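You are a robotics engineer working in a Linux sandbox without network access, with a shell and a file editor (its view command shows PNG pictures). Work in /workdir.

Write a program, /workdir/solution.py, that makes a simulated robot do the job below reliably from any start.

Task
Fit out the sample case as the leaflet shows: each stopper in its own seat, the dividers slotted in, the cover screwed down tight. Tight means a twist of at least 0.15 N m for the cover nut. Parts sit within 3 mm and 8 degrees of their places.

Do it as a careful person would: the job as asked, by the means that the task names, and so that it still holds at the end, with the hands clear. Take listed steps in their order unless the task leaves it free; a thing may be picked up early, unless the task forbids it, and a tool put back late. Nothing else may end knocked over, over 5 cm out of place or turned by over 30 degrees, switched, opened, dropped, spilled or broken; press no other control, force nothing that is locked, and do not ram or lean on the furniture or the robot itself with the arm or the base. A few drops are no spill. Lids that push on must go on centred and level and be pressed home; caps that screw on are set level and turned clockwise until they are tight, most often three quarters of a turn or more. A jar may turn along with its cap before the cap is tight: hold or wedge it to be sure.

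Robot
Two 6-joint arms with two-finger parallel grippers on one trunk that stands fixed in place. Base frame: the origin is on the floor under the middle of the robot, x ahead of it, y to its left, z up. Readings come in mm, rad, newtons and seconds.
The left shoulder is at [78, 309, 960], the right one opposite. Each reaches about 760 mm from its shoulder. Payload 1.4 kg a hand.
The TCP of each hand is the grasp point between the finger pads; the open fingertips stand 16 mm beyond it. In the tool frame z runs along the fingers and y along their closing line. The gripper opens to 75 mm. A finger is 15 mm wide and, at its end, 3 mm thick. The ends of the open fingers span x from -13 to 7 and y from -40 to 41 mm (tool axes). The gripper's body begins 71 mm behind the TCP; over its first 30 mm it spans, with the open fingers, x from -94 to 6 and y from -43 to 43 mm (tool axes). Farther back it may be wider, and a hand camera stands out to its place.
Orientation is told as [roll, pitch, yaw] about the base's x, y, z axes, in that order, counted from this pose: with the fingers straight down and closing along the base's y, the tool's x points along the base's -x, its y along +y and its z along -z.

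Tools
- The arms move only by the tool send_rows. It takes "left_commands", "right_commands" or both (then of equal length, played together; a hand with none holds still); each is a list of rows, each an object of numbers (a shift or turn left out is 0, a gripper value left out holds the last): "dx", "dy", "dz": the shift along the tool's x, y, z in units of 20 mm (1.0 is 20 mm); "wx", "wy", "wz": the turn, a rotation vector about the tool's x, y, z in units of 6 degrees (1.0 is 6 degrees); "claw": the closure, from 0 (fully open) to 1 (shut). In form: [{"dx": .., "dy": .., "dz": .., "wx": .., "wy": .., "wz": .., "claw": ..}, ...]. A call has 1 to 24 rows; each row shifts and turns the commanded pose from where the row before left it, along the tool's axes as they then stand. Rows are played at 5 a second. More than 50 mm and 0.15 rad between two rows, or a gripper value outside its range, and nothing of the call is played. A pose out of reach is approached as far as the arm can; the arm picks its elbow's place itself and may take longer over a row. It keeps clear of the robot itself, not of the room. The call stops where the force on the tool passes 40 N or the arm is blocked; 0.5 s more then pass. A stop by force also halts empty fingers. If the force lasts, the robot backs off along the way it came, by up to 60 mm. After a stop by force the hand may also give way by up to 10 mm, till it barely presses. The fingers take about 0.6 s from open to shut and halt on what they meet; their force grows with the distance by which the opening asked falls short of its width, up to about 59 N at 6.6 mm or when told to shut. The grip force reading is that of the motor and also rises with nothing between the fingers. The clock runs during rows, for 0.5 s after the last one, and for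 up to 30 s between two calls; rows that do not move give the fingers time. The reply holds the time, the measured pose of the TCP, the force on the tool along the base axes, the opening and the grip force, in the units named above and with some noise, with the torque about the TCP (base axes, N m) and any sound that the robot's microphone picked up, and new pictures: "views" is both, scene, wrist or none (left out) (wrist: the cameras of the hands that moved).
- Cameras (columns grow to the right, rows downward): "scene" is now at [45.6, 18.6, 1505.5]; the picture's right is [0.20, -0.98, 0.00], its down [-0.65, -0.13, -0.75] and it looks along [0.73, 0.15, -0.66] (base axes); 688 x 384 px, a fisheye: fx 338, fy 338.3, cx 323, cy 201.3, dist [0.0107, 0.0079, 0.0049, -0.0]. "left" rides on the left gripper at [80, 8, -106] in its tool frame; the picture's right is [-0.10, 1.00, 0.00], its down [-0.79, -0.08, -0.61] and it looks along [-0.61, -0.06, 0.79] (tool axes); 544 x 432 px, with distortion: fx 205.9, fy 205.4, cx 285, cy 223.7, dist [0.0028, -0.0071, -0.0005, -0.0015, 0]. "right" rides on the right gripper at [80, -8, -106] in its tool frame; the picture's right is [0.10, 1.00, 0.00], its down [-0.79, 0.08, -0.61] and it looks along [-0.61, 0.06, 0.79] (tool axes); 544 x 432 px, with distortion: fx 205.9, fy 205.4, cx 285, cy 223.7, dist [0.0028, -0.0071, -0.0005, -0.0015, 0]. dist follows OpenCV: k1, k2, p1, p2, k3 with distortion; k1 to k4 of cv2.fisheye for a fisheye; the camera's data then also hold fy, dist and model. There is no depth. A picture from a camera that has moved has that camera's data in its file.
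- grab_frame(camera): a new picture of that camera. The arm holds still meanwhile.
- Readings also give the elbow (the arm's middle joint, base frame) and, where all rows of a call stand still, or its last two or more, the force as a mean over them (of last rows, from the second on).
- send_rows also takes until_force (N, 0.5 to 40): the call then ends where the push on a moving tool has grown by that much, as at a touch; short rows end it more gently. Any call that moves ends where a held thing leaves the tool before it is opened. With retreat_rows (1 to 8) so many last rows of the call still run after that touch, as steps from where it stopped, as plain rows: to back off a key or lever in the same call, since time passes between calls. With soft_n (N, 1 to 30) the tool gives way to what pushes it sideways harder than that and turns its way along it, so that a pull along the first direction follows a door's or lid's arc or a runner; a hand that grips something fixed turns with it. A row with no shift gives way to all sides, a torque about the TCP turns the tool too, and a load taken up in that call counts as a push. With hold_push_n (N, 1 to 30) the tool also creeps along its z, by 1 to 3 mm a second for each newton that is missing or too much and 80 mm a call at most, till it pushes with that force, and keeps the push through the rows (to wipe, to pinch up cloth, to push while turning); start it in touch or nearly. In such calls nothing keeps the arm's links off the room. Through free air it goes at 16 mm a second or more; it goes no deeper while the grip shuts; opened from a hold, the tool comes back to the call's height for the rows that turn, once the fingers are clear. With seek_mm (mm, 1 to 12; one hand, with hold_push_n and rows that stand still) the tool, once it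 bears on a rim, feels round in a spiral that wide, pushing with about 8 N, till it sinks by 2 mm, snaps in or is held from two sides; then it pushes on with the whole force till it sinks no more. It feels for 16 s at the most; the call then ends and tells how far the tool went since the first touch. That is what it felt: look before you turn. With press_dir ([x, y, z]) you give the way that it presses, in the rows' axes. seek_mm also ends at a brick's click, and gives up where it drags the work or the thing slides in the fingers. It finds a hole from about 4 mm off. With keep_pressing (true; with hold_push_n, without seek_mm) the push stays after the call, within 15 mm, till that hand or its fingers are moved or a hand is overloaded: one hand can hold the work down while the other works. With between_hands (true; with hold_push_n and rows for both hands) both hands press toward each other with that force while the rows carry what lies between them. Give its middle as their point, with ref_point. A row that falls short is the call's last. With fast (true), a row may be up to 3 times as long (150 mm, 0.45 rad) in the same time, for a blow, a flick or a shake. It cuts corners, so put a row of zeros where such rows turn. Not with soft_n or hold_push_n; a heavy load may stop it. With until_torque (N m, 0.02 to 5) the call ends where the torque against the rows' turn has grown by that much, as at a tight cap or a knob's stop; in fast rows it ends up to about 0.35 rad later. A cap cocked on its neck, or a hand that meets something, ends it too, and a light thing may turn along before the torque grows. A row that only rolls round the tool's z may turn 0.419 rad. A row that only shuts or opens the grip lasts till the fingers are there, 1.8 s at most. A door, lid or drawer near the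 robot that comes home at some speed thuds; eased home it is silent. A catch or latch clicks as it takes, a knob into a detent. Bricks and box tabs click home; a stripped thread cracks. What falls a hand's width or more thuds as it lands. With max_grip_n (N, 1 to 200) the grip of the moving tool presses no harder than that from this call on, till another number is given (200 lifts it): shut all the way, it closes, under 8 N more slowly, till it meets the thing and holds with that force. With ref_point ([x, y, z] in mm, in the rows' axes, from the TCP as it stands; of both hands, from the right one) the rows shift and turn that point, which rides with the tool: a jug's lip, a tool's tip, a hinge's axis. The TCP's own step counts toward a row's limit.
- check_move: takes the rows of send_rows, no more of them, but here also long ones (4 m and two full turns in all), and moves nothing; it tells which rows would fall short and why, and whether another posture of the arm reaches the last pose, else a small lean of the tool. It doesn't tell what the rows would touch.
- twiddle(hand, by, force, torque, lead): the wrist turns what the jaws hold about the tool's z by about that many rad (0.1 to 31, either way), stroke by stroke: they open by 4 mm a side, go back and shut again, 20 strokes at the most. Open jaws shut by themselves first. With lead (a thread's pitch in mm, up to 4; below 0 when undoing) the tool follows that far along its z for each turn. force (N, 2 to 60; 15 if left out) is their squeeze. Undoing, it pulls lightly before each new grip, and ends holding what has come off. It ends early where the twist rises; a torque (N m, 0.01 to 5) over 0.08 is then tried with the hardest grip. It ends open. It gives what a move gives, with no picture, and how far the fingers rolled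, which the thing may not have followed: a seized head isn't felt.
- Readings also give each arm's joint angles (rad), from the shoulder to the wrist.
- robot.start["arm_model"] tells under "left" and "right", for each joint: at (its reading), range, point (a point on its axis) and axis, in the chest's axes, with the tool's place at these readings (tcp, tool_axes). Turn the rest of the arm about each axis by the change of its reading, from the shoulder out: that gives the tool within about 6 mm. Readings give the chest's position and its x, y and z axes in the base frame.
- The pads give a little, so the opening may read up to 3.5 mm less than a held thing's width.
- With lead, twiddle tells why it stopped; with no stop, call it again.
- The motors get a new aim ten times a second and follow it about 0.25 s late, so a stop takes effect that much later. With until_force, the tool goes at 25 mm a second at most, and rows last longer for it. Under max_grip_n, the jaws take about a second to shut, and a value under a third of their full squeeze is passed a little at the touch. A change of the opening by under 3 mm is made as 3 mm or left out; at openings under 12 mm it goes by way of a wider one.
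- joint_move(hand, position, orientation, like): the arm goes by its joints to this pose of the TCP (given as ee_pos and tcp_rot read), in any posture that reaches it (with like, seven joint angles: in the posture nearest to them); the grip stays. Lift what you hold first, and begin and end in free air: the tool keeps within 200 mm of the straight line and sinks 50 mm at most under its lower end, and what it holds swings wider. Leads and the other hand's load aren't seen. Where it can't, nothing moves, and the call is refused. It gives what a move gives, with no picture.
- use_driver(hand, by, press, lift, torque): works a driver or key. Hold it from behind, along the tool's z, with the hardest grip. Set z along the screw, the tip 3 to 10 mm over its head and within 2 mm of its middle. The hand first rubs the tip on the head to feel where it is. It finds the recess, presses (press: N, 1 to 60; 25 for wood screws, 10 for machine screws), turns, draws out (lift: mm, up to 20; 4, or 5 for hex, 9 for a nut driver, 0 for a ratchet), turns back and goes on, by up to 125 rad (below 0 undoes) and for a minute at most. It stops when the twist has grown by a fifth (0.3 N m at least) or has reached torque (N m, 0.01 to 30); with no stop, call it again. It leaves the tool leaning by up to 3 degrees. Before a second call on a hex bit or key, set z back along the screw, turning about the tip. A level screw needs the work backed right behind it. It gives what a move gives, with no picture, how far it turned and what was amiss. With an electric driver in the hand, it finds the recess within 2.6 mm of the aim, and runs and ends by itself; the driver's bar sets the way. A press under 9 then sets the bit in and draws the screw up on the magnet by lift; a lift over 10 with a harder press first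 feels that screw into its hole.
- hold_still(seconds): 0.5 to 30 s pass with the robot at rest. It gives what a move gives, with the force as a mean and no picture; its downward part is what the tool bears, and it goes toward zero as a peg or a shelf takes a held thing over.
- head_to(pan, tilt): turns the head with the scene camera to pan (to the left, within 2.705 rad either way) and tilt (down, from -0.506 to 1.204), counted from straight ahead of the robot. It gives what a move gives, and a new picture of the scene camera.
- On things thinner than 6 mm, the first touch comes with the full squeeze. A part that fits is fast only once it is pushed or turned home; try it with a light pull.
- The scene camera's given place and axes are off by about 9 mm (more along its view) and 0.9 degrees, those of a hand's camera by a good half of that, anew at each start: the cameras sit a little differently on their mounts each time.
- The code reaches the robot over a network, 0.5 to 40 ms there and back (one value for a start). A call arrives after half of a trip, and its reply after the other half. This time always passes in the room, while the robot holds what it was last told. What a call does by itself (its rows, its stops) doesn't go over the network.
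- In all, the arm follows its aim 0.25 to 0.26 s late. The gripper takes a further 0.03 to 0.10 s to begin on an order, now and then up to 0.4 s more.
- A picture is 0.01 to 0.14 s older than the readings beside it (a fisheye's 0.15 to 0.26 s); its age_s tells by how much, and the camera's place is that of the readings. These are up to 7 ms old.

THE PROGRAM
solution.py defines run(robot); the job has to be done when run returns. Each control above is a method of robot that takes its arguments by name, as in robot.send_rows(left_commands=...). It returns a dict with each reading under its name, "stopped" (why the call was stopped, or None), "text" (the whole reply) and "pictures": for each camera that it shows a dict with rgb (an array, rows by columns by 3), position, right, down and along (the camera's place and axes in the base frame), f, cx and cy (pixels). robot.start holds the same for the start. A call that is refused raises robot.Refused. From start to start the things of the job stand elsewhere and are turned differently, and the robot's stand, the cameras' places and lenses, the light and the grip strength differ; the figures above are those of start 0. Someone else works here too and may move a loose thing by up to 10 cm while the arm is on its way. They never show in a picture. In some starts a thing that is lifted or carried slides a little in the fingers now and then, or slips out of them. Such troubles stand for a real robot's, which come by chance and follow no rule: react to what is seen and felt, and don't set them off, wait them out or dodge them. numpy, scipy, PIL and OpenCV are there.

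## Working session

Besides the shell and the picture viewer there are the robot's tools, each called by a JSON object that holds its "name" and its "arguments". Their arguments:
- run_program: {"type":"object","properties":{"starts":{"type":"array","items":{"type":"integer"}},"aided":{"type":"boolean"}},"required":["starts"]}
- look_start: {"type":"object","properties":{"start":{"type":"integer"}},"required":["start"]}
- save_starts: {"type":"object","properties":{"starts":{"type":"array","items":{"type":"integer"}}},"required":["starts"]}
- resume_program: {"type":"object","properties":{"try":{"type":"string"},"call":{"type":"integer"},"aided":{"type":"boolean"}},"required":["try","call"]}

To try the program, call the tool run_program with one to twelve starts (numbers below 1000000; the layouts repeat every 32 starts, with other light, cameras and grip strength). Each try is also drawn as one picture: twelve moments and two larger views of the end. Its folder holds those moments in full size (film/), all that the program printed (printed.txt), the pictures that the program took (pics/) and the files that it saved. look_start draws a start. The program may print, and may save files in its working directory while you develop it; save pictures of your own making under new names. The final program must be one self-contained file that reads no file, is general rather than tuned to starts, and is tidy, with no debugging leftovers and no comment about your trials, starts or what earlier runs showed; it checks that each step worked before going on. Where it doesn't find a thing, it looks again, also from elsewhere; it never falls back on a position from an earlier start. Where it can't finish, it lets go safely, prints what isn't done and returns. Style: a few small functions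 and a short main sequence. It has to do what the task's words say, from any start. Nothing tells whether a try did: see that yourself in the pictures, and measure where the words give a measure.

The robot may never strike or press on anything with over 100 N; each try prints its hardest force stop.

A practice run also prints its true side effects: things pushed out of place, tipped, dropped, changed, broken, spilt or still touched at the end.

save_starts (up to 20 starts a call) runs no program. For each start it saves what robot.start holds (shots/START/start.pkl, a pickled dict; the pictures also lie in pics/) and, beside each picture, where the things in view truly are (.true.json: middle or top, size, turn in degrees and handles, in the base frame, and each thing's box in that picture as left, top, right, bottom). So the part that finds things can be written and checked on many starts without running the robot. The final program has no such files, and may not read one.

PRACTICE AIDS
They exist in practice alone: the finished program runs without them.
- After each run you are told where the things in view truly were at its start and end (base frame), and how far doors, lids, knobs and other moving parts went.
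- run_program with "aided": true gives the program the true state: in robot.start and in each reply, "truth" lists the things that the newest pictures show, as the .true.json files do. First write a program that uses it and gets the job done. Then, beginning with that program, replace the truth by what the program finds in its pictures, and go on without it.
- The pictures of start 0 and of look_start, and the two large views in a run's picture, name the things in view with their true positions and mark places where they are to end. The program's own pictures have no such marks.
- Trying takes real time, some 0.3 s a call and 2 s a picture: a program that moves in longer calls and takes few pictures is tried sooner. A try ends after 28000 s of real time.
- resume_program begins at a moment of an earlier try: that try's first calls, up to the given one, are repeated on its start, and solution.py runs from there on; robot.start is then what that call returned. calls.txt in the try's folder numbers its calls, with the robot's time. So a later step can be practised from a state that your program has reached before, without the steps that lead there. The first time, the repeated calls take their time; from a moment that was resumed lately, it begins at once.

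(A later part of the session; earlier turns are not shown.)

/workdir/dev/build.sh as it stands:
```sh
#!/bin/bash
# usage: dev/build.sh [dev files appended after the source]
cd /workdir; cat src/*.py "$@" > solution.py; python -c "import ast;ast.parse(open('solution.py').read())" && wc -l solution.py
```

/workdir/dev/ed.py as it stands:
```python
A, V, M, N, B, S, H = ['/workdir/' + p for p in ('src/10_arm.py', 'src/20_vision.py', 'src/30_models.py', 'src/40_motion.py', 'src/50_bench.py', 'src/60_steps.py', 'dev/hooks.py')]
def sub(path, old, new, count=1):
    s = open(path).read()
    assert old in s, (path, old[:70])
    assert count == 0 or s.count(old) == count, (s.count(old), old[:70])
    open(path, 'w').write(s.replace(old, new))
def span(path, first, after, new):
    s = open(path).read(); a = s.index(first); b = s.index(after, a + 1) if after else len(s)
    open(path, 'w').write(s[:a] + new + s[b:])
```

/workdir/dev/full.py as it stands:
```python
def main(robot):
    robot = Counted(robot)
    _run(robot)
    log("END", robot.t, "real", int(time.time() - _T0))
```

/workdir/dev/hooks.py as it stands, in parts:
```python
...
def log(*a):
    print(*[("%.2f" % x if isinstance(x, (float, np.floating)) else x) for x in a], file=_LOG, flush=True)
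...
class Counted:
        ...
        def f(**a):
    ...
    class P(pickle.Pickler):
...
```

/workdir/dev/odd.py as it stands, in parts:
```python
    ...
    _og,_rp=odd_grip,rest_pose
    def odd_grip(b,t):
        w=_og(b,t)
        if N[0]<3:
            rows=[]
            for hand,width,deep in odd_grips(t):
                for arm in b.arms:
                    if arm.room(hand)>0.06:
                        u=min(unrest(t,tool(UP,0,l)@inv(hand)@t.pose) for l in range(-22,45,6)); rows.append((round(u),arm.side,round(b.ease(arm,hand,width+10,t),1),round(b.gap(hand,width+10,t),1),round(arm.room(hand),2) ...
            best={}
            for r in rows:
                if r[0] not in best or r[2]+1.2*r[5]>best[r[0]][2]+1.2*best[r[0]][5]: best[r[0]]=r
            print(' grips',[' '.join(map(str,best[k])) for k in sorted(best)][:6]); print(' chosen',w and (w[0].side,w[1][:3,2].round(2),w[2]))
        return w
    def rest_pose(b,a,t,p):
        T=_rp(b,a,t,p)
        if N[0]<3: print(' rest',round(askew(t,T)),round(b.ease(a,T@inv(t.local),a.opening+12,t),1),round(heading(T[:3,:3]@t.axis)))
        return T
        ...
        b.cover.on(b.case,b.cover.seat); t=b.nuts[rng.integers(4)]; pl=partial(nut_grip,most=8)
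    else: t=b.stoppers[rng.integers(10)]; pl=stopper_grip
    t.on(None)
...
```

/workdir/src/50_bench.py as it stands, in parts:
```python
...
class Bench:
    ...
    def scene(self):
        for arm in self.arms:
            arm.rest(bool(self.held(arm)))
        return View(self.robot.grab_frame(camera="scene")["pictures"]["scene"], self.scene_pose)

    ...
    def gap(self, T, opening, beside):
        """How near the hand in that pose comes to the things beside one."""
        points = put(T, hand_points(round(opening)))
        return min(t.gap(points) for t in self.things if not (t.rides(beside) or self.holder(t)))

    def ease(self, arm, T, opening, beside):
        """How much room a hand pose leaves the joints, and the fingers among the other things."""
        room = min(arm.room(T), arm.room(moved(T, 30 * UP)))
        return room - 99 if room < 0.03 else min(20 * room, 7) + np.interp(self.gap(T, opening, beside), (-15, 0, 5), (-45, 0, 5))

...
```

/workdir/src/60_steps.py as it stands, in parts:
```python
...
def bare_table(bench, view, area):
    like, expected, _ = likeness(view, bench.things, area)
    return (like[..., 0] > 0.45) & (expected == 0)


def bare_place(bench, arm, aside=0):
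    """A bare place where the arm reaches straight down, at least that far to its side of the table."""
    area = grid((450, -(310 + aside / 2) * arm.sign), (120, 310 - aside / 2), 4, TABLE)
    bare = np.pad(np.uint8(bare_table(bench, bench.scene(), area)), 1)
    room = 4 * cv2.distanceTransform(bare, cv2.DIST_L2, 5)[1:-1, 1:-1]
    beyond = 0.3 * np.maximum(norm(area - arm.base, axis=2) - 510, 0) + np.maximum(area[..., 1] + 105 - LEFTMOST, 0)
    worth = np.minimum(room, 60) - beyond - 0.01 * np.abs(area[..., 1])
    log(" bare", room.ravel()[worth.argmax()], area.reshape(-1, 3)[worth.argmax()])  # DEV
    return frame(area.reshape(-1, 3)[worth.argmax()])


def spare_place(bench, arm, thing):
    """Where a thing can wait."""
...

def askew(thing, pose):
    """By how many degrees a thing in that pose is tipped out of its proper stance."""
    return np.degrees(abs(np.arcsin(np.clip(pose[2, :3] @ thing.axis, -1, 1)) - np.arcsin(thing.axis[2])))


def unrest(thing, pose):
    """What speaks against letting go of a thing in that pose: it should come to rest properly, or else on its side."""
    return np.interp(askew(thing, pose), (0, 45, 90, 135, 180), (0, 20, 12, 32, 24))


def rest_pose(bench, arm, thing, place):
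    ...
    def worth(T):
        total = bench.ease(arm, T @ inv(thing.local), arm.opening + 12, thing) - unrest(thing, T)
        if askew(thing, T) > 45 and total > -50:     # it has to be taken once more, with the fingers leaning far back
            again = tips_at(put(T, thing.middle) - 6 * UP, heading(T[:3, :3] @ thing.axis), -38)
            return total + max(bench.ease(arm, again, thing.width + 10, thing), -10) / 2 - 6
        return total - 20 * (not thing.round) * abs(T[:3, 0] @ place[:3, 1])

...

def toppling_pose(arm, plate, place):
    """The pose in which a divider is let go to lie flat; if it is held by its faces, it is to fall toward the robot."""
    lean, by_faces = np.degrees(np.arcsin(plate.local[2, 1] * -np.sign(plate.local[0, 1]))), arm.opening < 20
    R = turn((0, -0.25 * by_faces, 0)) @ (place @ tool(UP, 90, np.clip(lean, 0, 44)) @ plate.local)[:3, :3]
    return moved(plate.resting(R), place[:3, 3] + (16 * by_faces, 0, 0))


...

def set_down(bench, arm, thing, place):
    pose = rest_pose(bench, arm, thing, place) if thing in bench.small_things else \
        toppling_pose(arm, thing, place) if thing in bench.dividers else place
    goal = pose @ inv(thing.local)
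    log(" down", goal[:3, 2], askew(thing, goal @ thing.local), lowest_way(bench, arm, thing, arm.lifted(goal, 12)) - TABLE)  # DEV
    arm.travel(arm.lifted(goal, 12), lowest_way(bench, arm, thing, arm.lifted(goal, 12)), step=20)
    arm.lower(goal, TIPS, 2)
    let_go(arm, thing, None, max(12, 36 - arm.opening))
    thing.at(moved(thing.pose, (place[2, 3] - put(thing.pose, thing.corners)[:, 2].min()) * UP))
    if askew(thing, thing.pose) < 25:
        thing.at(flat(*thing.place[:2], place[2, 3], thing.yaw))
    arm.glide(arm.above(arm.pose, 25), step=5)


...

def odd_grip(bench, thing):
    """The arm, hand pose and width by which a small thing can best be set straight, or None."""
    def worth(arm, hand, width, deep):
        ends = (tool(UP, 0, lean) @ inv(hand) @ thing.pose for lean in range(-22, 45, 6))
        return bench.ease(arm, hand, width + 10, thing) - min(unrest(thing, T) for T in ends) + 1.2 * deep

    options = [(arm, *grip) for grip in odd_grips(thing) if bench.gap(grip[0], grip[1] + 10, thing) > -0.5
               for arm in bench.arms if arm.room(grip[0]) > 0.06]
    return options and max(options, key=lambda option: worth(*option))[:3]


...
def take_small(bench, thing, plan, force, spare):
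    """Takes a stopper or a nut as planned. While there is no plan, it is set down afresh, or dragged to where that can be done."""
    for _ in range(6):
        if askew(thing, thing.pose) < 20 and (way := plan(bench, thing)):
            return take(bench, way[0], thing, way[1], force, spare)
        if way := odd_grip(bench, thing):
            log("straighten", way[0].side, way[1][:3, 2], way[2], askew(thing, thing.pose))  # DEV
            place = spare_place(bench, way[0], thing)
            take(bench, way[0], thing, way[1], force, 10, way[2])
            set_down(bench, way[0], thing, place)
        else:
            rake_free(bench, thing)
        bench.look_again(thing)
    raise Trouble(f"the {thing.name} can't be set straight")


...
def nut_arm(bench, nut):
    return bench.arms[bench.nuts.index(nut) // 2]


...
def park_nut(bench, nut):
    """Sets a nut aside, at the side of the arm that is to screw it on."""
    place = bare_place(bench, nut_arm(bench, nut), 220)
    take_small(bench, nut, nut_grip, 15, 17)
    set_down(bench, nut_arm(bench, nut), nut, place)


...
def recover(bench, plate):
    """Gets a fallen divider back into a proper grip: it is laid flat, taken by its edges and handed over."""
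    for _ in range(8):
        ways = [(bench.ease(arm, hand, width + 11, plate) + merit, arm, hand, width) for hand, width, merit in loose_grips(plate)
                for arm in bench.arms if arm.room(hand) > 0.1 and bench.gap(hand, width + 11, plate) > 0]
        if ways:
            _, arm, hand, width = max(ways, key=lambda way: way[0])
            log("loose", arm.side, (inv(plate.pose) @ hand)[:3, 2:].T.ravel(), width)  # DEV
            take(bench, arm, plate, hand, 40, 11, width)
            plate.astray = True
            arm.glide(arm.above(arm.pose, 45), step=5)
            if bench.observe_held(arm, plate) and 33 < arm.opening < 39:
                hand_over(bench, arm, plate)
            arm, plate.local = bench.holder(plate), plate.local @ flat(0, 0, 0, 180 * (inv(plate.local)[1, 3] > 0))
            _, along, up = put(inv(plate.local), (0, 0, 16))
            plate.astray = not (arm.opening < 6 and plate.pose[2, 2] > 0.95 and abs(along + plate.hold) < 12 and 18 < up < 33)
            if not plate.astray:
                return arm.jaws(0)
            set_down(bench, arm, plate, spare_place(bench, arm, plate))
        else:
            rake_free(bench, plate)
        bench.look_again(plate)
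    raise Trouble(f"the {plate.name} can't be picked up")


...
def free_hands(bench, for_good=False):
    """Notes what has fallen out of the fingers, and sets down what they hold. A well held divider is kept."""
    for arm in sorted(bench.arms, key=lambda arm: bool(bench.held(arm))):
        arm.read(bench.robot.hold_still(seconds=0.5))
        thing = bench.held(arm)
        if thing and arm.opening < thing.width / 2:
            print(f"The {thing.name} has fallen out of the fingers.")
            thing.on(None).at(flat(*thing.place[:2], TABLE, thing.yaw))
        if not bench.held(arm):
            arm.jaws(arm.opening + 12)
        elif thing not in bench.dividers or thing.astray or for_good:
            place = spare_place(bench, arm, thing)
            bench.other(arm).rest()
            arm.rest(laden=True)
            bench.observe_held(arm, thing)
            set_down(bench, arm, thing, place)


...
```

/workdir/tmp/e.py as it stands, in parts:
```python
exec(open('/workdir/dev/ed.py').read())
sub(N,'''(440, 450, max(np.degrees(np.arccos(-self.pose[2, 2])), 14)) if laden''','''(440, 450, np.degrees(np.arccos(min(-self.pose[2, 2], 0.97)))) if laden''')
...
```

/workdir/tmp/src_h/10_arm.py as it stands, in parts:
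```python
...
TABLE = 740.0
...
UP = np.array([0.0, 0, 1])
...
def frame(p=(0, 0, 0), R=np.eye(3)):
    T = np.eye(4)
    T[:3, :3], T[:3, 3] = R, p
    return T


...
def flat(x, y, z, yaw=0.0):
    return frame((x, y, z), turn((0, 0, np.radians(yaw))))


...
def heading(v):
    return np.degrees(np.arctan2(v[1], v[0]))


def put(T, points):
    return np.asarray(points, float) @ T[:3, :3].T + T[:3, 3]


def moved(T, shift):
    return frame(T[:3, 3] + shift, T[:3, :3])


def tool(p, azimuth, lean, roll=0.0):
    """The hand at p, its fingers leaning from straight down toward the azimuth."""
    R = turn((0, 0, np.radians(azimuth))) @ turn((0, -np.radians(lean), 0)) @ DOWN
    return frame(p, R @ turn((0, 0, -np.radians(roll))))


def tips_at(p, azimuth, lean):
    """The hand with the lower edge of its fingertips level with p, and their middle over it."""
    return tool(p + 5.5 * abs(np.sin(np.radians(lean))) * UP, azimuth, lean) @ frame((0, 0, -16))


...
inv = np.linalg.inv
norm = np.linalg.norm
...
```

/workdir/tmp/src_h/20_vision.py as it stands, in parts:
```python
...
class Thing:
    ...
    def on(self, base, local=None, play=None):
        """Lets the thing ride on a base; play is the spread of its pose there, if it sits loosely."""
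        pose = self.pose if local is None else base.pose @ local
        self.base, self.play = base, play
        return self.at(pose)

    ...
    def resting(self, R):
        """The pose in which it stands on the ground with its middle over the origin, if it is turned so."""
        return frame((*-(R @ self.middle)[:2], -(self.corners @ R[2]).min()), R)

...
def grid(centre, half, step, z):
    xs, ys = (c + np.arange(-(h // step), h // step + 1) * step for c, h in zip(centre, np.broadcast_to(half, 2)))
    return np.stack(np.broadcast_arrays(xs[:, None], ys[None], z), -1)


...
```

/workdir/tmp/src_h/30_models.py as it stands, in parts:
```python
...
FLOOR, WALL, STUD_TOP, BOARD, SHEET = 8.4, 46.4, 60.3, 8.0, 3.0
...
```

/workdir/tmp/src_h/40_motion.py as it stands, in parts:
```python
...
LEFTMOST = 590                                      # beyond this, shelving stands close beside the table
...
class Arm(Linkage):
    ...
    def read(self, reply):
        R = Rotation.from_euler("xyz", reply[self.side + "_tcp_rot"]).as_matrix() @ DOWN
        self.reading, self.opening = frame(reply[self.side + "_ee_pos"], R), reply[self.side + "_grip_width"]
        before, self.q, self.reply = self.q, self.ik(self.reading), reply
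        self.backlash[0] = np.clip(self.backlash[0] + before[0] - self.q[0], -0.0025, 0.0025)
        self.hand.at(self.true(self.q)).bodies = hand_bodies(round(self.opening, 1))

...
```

```bash
cd /workdir && export OMP_NUM_THREADS=1 && cp -r src tmp/src_i && python - <<'E'
exec(open('dev/ed.py').read())
span(S, "def bare_place(", "def askew(", '''def bare_places(bench, arm, aside=0):
    """Bare places where the arm reaches straight down, at least that far to its side of the table. The best comes first."""
    area = grid((450, -(310 + aside / 2) * arm.sign), (120, 310 - aside / 2), 4, TABLE)
    bare = np.pad(np.uint8(bare_table(bench, bench.scene(), area)), 1)
    room = 4 * cv2.distanceTransform(bare, cv2.DIST_L2, 5)[1:-1, 1:-1]
    beyond = 0.3 * np.maximum(norm(area - arm.base, axis=2) - 510, 0) + np.maximum(area[..., 1] + 105 - LEFTMOST, 0)
    worth, places = np.minimum(room, 60) - beyond - 0.01 * np.abs(area[..., 1]), []
    log(" bare", room.ravel()[worth.argmax()], area.reshape(-1, 3)[worth.argmax()])  # DEV
    while not places or len(places) < 3 and worth.max() > 36:
        places.append(frame(area.reshape(-1, 3)[worth.argmax()]))
        worth[norm(area - places[-1][:3, 3], axis=2) < 70] = 0
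    return places


def spare_places(bench, arm, thing):
    """Where a thing can wait. A nut that has strayed to the other arm is passed back by way of the cover."""
    if thing in bench.dividers:
        return [bench.case.pose @ flat(131, (thing.half - 151.5) * arm.sign, 0, 90 - 90 * arm.sign)]
    if thing in bench.nuts and bench.cover.base and arm is not nut_arm(bench, thing) and askew(thing, thing.pose) < 20:
        return [bench.case.pose @ flat(-15, 75 * arm.sign, WALL + SHEET)]
    if thing in bench.stoppers and arm is bench.right:
        vacant = [t.home for t in bench.stoppers if t is thing or t.round and thing.round and t.base is bench.case]
        return [bench.tray.pose @ moved(min(vacant, key=lambda T: T[1, 3]), (-25 * thing.round, 0, 0)), *bare_places(bench, arm)]
    return [thing.home] if thing is bench.cover else bare_places(bench, arm)


''')
sub(S, "(0, 20, 12, 32, 24))", "(0, 20, 12, 42, 36))")
span(S, "def rest_pose(", "def toppling_pose(", '''def rest_pose(bench, arm, thing, places):
    """The best pose, at one of the places, in which the hand can set down what it holds."""
    def worth(rank, T):
        total = bench.ease(arm, T @ inv(thing.local), arm.opening + 12, thing) - unrest(thing, T) - 3 * min(rank, 1)
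        if 45 < askew(thing, T) < 135 and total > -30:      # it has to be taken once more, with the fingers leaning far back
            again = tips_at(put(T, thing.middle) - 6 * UP, heading(T[:3, :3] @ thing.axis), -38)
            return total + np.interp(bench.ease(arm, again, thing.width + 10, thing), (0, 6, 12), (-12, -3, 0))
        return total - 20 * (not thing.round) * abs(T[:3, 0] @ places[rank][:3, 1])

    ways = [thing.resting((tool(UP, side, lean) @ thing.local)[:3, :3]) for side in range(0, 360, 10) for lean in range(-40, 47, 3)]
    return max(((rank, moved(T, place[:3, 3])) for rank, place in enumerate(places) for T in ways), key=lambda way: worth(*way))[1]


''')
span(S, "def set_down(", "    log(\" down\"", '''def set_down(bench, arm, thing, places):
    pose = rest_pose(bench, arm, thing, places) if thing in bench.small_things else \\
        toppling_pose(arm, thing, places[0]) if thing in bench.dividers else places[0]
    goal, ground = pose @ inv(thing.local), put(pose, thing.corners)[:, 2].min()
''')
sub(S, "(place[2, 3] - put(thing.pose, thing.corners)[:, 2].min()) * UP", "(ground - put(thing.pose, thing.corners)[:, 2].min()) * UP")
sub(S, "flat(*thing.place[:2], place[2, 3], thing.yaw)", "flat(*thing.place[:2], ground, thing.yaw)")
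sub(S, '''def odd_grip(bench, thing):
    """The arm, hand pose and width by which a small thing can best be set straight, or None."""''', '''def odd_grip(bench, thing, urge):
    """The arm, hand pose and width by which a small thing can best be set straight, or None.
    The greater the urge, the more an awkward grip that does so is preferred to an easy one that only moves it."""''')
sub(S, "- min(unrest(thing, T) for T in ends) + 1.2 * deep", "- urge * min(unrest(thing, T) for T in ends) + 1.2 * deep \\\n            + 6 * (thing in bench.nuts and arm is nut_arm(bench, thing))")
sub(S, '''    for _ in range(6):
        if askew(thing, thing.pose) < 20 and''', '''    for urge in (1, 1.5, 2, 3, 3, 3):
        if askew(thing, thing.pose) < 20 and''')
sub(S, "odd_grip(bench, thing):\n            log", "odd_grip(bench, thing, urge):\n            log")
sub(S, "place = spare_place(bench, way[0], thing)", "places = spare_places(bench, way[0], thing)")
sub(S, "set_down(bench, way[0], thing, place)", "set_down(bench, way[0], thing, places)")
sub(S, "place = bare_place(bench, nut_arm(bench, nut), 220)", "places = bare_places(bench, nut_arm(bench, nut), 220)")
sub(S, "set_down(bench, nut_arm(bench, nut), nut, place)", "set_down(bench, nut_arm(bench, nut), nut, places[:1])")
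sub(S, "set_down(bench, arm, plate, spare_place(bench, arm, plate))", "set_down(bench, arm, plate, spare_places(bench, arm, plate))")
sub(S, "place = spare_place(bench, arm, thing)", "places = spare_places(bench, arm, thing)")
sub(S, "            set_down(bench, arm, thing, place)", "            set_down(bench, arm, thing, places)")
sub('dev/odd.py', "def odd_grip(b,t):\n        w=_og(b,t)", "def odd_grip(b,t,u):\n        w=_og(b,t,u)")
E
grep -n "spare_place(\|bare_place(" src/*.py; dev/build.sh dev/hooks.py dev/full.py; (timeout 560 python dev/odd.py 1 stopper 40 > tmp/o2.txt 2>&1 &); time timeout 560 python dev/odd.py 1 nut 40; sleep 5; cat tmp/o2.txt
```

```text
2240 solution.py
mean 1.575 [ 6 10 19  5]
mean 1.0 [19  6 11  4]
real	4m16.012s
user	4m14.472s
sys	0m0.179s
```

```bash
cd /workdir && export OMP_NUM_THREADS=1 && python - <<'E'
exec(open('dev/ed.py').read())
sub(S, "total > -30: ", "total > -50: ")
sub(S, "worth.max() > 36", "worth.max() > 40")
E
dev/build.sh dev/hooks.py dev/full.py; (timeout 1500 python dev/odd.py 2 stopper 130 > tmp/o2.txt 2>&1 &); time timeout 1500 python dev/odd.py 2 nut 100; sleep 5; cat tmp/o2.txt
```

```text
2240 solution.py
31 ok cover nu left 4 0.04 (532,-57,0 a90) (547,-83,0 a90) (505,-528,0 a90) (384,-508,0 a0) (427,79,49 a0)
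48 ok cover nu right 4 0.16 (588,368,0 a90) (507,386,0 a90) (431,405,0 a90) (514,396,0 a0) (419,-71,49 a0)
Still running in the background as job /tmp/bash_jobs.1000/c77e2c3863c8 (pid 6857).
```

```bash
cat /tmp/bash_jobs.1000/c77e2c3863c8/stdout; sleep 60; echo; cat /workdir/tmp/o2.txt
```

```text
2240 solution.py
31 ok cover nu left 4 0.04 (532,-57,0 a90) (547,-83,0 a90) (505,-528,0 a90) (384,-508,0 a0) (427,79,49 a0)
48 ok cover nu right 4 0.16 (588,368,0 a90) (507,386,0 a90) (431,405,0 a90) (514,396,0 a0) (419,-71,49 a0)
mean 1.63 [11 35 36 16  2]
16 FAIL tapered   12 0.30 (499,-195,0 a90) (521,-424,8 a90) (523,-421,8 a90) (520,-426,8 a90) (521,-424,8 a90) (522,-425,8 a90) (524,-420,8 a90)
45 FAIL tapered   12 0.18 (521,337,3 a180) (435,451,0 a90) (422,395,0 a90) (496,474,0 a90) (416,411,0 a90) (491,471,0 a90) (425,415,0 a90)
48 ok jar bung  5 0.16 (588,368,3 a90) (483,490,0 a90) (419,489,0 a90) (495,212,0 a90) (417,490,0 a90) (520,478,0 a0)
83 ok tapered   4 0.04 (466,-325,8 a180) (503,-529,0 a90) (499,-395,8 a90) (497,-530,0 a90) (498,-398,8 a0)
103 FAIL tapered   12 0.16 (506,-198,0 a90) (488,-398,8 a90) (492,-398,8 a90) (489,-395,8 a90) (492,-395,8 a90) (492,-391,8 a90) (493,-400,8 a90)
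105 ok tapered   4 0.14 (542,-113,0 a180) (507,-381,8 a180) (505,-517,0 a90) (398,-484,0 a90) (503,-383,8 a0)

16 FAIL tapered   12 0.30 (499,-195,0 a90) (521,-424,8 a90) (523,-421,8 a90) (520,-426,8 a90) (521,-424,8 a90) (522,-425,8 a90) (524,-420,8 a90)
45 FAIL tapered   12 0.18 (521,337,3 a180) (435,451,0 a90) (422,395,0 a90) (496,474,0 a90) (416,411,0 a90) (491,471,0 a90) (425,415,0 a90)
48 ok jar bung  5 0.16 (588,368,3 a90) (483,490,0 a90) (419,489,0 a90) (495,212,0 a90) (417,490,0 a90) (520,478,0 a0)
83 ok tapered   4 0.04 (466,-325,8 a180) (503,-529,0 a90) (499,-395,8 a90) (497,-530,0 a90) (498,-398,8 a0)
103 FAIL tapered   12 0.16 (506,-198,0 a90) (488,-398,8 a90) (492,-398,8 a90) (489,-395,8 a90) (492,-395,8 a90) (492,-391,8 a90) (493,-400,8 a90)
105 ok tapered   4 0.14 (542,-113,0 a180) (507,-381,8 a180) (505,-517,0 a90) (398,-484,0 a90) (503,-383,8 a0)
mean 1.323076923076923 [54 29 29 12  2  1  0  0  0  0  0  0  3]
```

```bash
cd /workdir && export OMP_NUM_THREADS=1 && python - <<'E'
exec(open('dev/ed.py').read())
sub('dev/odd.py', "round(heading(T[:3,:3]@t.axis)))", "round(heading(T[:3,:3]@t.axis)),'again',[round(f(a,tips_at(put(T,t.middle)-6*UP,heading(T[:3,:3]@t.axis),-38),t.width+10,t),1) for f in (b.ease,lambda a,*r:b.gap(*r))],[P[:2,3].round() for P in p])")
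sub('dev/odd.py', "N[0]<3", "N[0]<4", 0)
E
python dev/odd.py 2 stopper 40 16 45
```

```text
 grips ['4 right -19.7 -7.0 0.06 6 20', '12 right 12.0 5.0 0.5 6 20', '13 right 8.4 5.1 0.25 6 20']
 chosen ('right', array([ 0.44,  0.5 , -0.74]), np.float64(33.1))
 rest 90 12.0 90 again [np.float64(-10.8), np.float64(-5.9)] [array([ 522., -423.]), array([ 418., -210.])]
 grips ['4 right -5.8 -4.3 0.49 6 20', '6 right -10.9 -6.0 0.46 6 20', '8 right -13.1 -6.7 0.43 6 20', '10 right -4.4 -3.8 0.4 3.5 20', '12 right 11.9 4.9 0.6 6 33', '13 right 3.0 -1.3 0.55 6 20']
 chosen ('right', array([ 0.12,  0.  , -0.99]), np.float64(33.1))
 rest 90 12.0 90 again [np.float64(-10.8), np.float64(-5.9)] [array([ 522., -423.]), array([ 418., -210.])]
 grips ['4 right -7.5 -4.8 0.5 6 20', '6 right -11.0 -6.0 0.47 6 20', '8 right -17.3 -8.1 0.44 6 20', '10 right -8.9 -5.3 0.41 3.5 20', '12 right 11.9 4.9 0.59 6 33', '13 right 7.5 0.5 0.6 6 20']
 chosen ('right', array([ 0.12,  0.  , -0.99]), np.float64(33.1))
 rest 90 12.0 90 again [np.float64(-10.8), np.float64(-5.9)] [array([ 522., -423.]), array([ 418., -210.])]
 grips ['4 right -6.8 -4.6 0.48 6 20', '6 right -10.2 -5.7 0.45 6 20', '8 right -7.7 -4.9 0.42 6 20', '10 right -4.1 -3.7 0.4 6 20', '12 right 12.0 5.0 0.6 6 33', '13 right 0.4 -2.2 0.56 6 20']
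 chosen ('right', array([ 0.12,  0.  , -0.99]), np.float64(33.1))
 rest 90 12.0 90 again [np.float64(-10.8), np.float64(-5.9)] [array([ 522., -423.]), array([ 418., -210.])]
16 FAIL tapered   12 0.30 (499,-195,0 a90) (521,-424,8 a90) (523,-421,8 a90) (520,-426,8 a90) (521,-424,8 a90) (522,-425,8 a90) (524,-420,8 a90)
 grips ['17 left 12.0 9.5 0.54 6 20', '21 left 12.0 10.7 0.51 6 20', '24 left 12.0 10.7 0.44 6 20', '27 left 12.0 10.7 0.59 6 20', '29 left 12.0 10.5 1.03 6 20', '31 left 12.0 10.6 0.55 6 20']
 chosen ('left', array([ 0.12,  0.6 , -0.79]), 20.15)
 rest 98 12.0 0 again [np.float64(-99.4), np.float64(5.4)] [array([430., 450.]), array([498., 470.])]
 grips ['12 left 12.0 5.0 0.71 6 20', '13 left 12.0 5.0 0.49 6 20']
 chosen ('left', array([ 0.  ,  0.47, -0.88]), np.float64(33.1))
 rest 90 12.0 90 again [np.float64(-99.4), np.float64(5.1)] [array([418., 394.])]
 grips ['10 left 7.1 5.1 0.1 6 20', '12 left 12.0 5.0 0.76 6 20', '13 left 12.0 5.0 0.47 6 20', '16 left 12.0 5.1 0.58 6 20', '19 left 12.0 5.1 0.62 6 20', '23 left 10.0 3.0 0.67 6 20']
 chosen ('left', array([-0.22,  0.  , -0.97]), np.float64(33.1))
 rest 90 12.0 90 again [np.float64(-100.1), np.float64(5.1)] [array([494., 470.])]
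 grips ['12 left 12.0 5.0 0.38 6 20', '13 left 12.0 5.0 0.45 6 20', '16 left 12.0 5.1 0.36 6 20', '19 left 12.0 5.1 0.39 6 20', '23 left 12.0 5.1 0.41 6 20']
 chosen ('left', array([ 0.03,  0.  , -1.  ]), np.float64(33.1))
 rest 90 12.0 90 again [np.float64(-99.6), np.float64(5.2)] [array([422., 414.]), array([422., 486.])]
45 FAIL tapered   12 0.18 (521,337,3 a180) (435,451,0 a90) (422,395,0 a90) (496,474,0 a90) (416,411,0 a90) (491,471,0 a90) (425,415,0 a90)
mean 12.0 [0 0 0 0 0 0 0 0 0 0 0 0 2]
```

```bash
cd /workdir && export OMP_NUM_THREADS=1 && python - <<'E'
exec(open('dev/ed.py').read())
sub(S, """            again = tips_at(put(T, thing.middle) - 6 * UP, heading(T[:3, :3] @ thing.axis), -38)
            return total + np.interp(bench.ease(arm, again, thing.width + 10, thing), (0, 6, 12), (-12, -3, 0))
""", """            along = T[:3, :3] @ thing.axis
            again = tips_at(put(T, thing.middle) - 6 * UP, heading(along), -38)
            return total + along[0] + np.interp(bench.ease(arm, again, thing.width + 10, thing), (0, 6, 12), (-12, -3, 0))
""")
span(S, "        return bench.ease(arm, hand, width + 10, thing) - urge", "\n\n    options = [(arm, *grip)", """        merit = 1.2 * deep + (width == thing.width) + 6 * (thing in bench.nuts and arm is nut_arm(bench, thing))
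        return bench.ease(arm, hand, width + 10, thing) + merit - urge * min(unrest(thing, T) for T in ends)""")
sub('dev/odd.py', "t=b.stoppers[rng.integers(10)]; pl=stopper_grip", "i=rng.integers(10); t=b.stoppers[i]; pl=stopper_grip; [s.on(b.case,s.seat) for s in b.stoppers[:i]]")
E
dev/build.sh dev/hooks.py dev/full.py; (timeout 560 python dev/odd.py 3 stopper 90 > tmp/o2.txt 2>&1 &); time timeout 560 python dev/odd.py 2 stopper 106; sleep 5; cat tmp/o2.txt
```

```text
2241 solution.py
mean 1.0188679245283019 [46 22 28 10]
mean 1.0444444444444445 [31 33 17  9]
real	7m10.456s
user	7m6.427s
sys	0m0.253s
```

```bash
cd /workdir && ls -t dev/ | head -50 | tr '\n' ' '; for f in $(ls -t dev/x_*.py | sed -n 2,4p); do echo "## $f"; cat $f | cut -c1-220 | head -50; done
```

```text
odd.py unused.py final.sh x_cock.py fuzz.py fake.py x_level.py hooks.py tilt.py x_cover.py x_cdrop.py b1.py ck.py b4.py lg4.sh x_pdrop.py lg3.sh b3.py b2.py crop.py lg2.sh x_drop.py k2.py k1.py dv.py lg.sh m.py x_ring.py r2.py r3.py ed.py s2.py s1.py chk.py full.py x7.py e8.py x8.py x9.py x10.py r1.py x6.py x5.py x2.py x4.py x3.py x1.py build.sh old_arm.py lay.py ## dev/x_level.py

rng = np.random.default_rng(1)
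_edge = edge_into_ring
def edge_into_ring(b, arm, t, seat):
    _edge(b, arm, t, seat)
    a, k = rng.uniform(0, 6.28), rng.uniform(0.08, 0.2)
    log(" meant", np.degrees(k))
    with suppress(Trouble): carry(b, arm, t, seat @ frame(0.3 * k * t.corners[:, 0].max() * UP, turn((k * np.cos(a), k * np.sin(a), 0))), step=5)
_inspect = inspect
def inspect(b, arm, t):
    try: _inspect(b, arm, t)
    finally: log(" truetilt", [x["tilt"] for x in TRUTH["last"] if x["name"] == t.name])
def main(robot):
    robot = Counted(robot); b = Bench(robot); CAP[0] = 1600
    for name, step, *things in plan(b)[:26]: insist(b, step, *things)
    log("END", robot.t, "real", int(time.time() - _T0))
## dev/x_cover.py

def start_nut(bench, nut):
    arm, stud = nut_arm(bench, nut), bench.studs[bench.nuts.index(nut)]
    bench.other(arm).rest()
    set_nut_on(bench, arm, nut, stud)
    log("lean", arm.pose[:3, 2])
    twist_nut(arm, nut, azimuth(arm, nut) + 102, 7.9, 0.06)
    let_go(arm, nut, stud, 22)
    arm.glide(arm.above(arm.pose, 30))
def cover_off(b, cover):
    take(b, b.left, cover, cover.pose @ tips_at((0, 0, 7), 90, 30), 45, 24)
    cover.bodies = make_cover().bodies
    set_down(b, b.left, cover, cover.home)
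def main(robot):
    robot = Counted(robot); b = Bench(robot); CAP[0] = 1100
    for name, step, *things in plan(b)[:6]: insist(b, step, *things)
    while insist(b, put_cover, b.cover) and time.time() - _T0 < 700:
        insist(b, cover_off, b.cover)
    for nut in b.nuts: insist(b, start_nut, nut)
    log("END", robot.t, "real", int(time.time() - _T0))
## dev/x_cdrop.py

RNG = [None]; DROPS = {}; BENCH = [None]; ARMED = [False]
_travel = Arm.travel
def travel(self, goal, clear=CLEAR, step=35.0):
    b = BENCH[0]; t = b.held(self); rng = RNG[0]
    if ARMED[0] and t is not None and DROPS.get(id(t), 0) < (2 if t is b.cover else 1) and (t is b.cover or rng.random() < 0.4 or step > 20):
        DROPS[id(t)] = DROPS.get(id(t), 0) + 1
        self.drift = np.eye(4); self.sync()
        path = self.line([self.raised(self.pose, clear), self.raised(goal, clear), goal], step)
        self.follow(path[:rng.integers(min(4, len(path)) if t is b.cover else 1, len(path) + 1)])
        log("DROP", t.name, t.place)
        self.jaws(self.opening + 10); self.glide(moved(self.pose, 15 * UP)); self.jaws(0, 10)
        b.robot.hold_still(seconds=2)
        raise Trouble("dropped on purpose")
    return _travel(self, goal, clear, step)
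Arm.travel = travel
def spy(b, thing):
    t = [x for x in TRUTH.get("last") or [] if thing.name in x["name"] and ("nut" in x["name"]) == ("nut" in thing.name)]
    if t:
        x = min(t, key=lambda x: norm(np.array(x["centre"]) - thing.centre)); log(" true", np.array(x["centre"]), "tilt", x["tilt"], "yaw", x["yaw"])
_fs = Bench.find_part
def fs(self, thing, scene):
    v = _fs(self, thing, scene); log(" FOUND", thing.centre.round(), askew(thing, thing.pose), heading(thing.pose[:3, 1])); spy(self, thing); show(v, self.things, [thing], 9); return v
Bench.find_part = fs
_po = Bench.pick_out
def po(self, view, thing, place):
    _N[0] += 1; self.pk = ([v.data for v in view.parts], [v.pose for v in view.parts], thing, place, TRUTH.get("last")); save(self, "pk%03d" % _N[0]); del self.pk
    SAVE[0] = False
    try: return _po(self, view, thing, place)
    finally: SAVE[0] = True
Bench.pick_out = po
def start_nut(bench, nut):
    arm, stud = nut_arm(bench, nut), bench.studs[bench.nuts.index(nut)]
    bench.other(arm).rest()
    set_nut_on(bench, arm, nut, stud)
    twist_nut(arm, nut, azimuth(arm, nut) + 102, 7.9, 0.06)
    let_go(arm, nut, stud, 22)
    arm.glide(moved(arm.pose, 30 * UP))
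def main(robot):
    robot = Counted(robot); b = BENCH[0] = Bench(robot); RNG[0] = np.random.default_rng(int(time.time() * 1000) % 100000); DUMP[0] = 0
    for name, step, *things in plan(b)[:6]: insist(b, step, *things)
    ARMED[0] = True
    if insist(b, put_cover, b.cover):
        for nut in b.nuts:
            if time.time() - _T0 < 1500: insist(b, start_nut, nut)
    log("END", robot.t, "real", int(time.time() - _T0))
```

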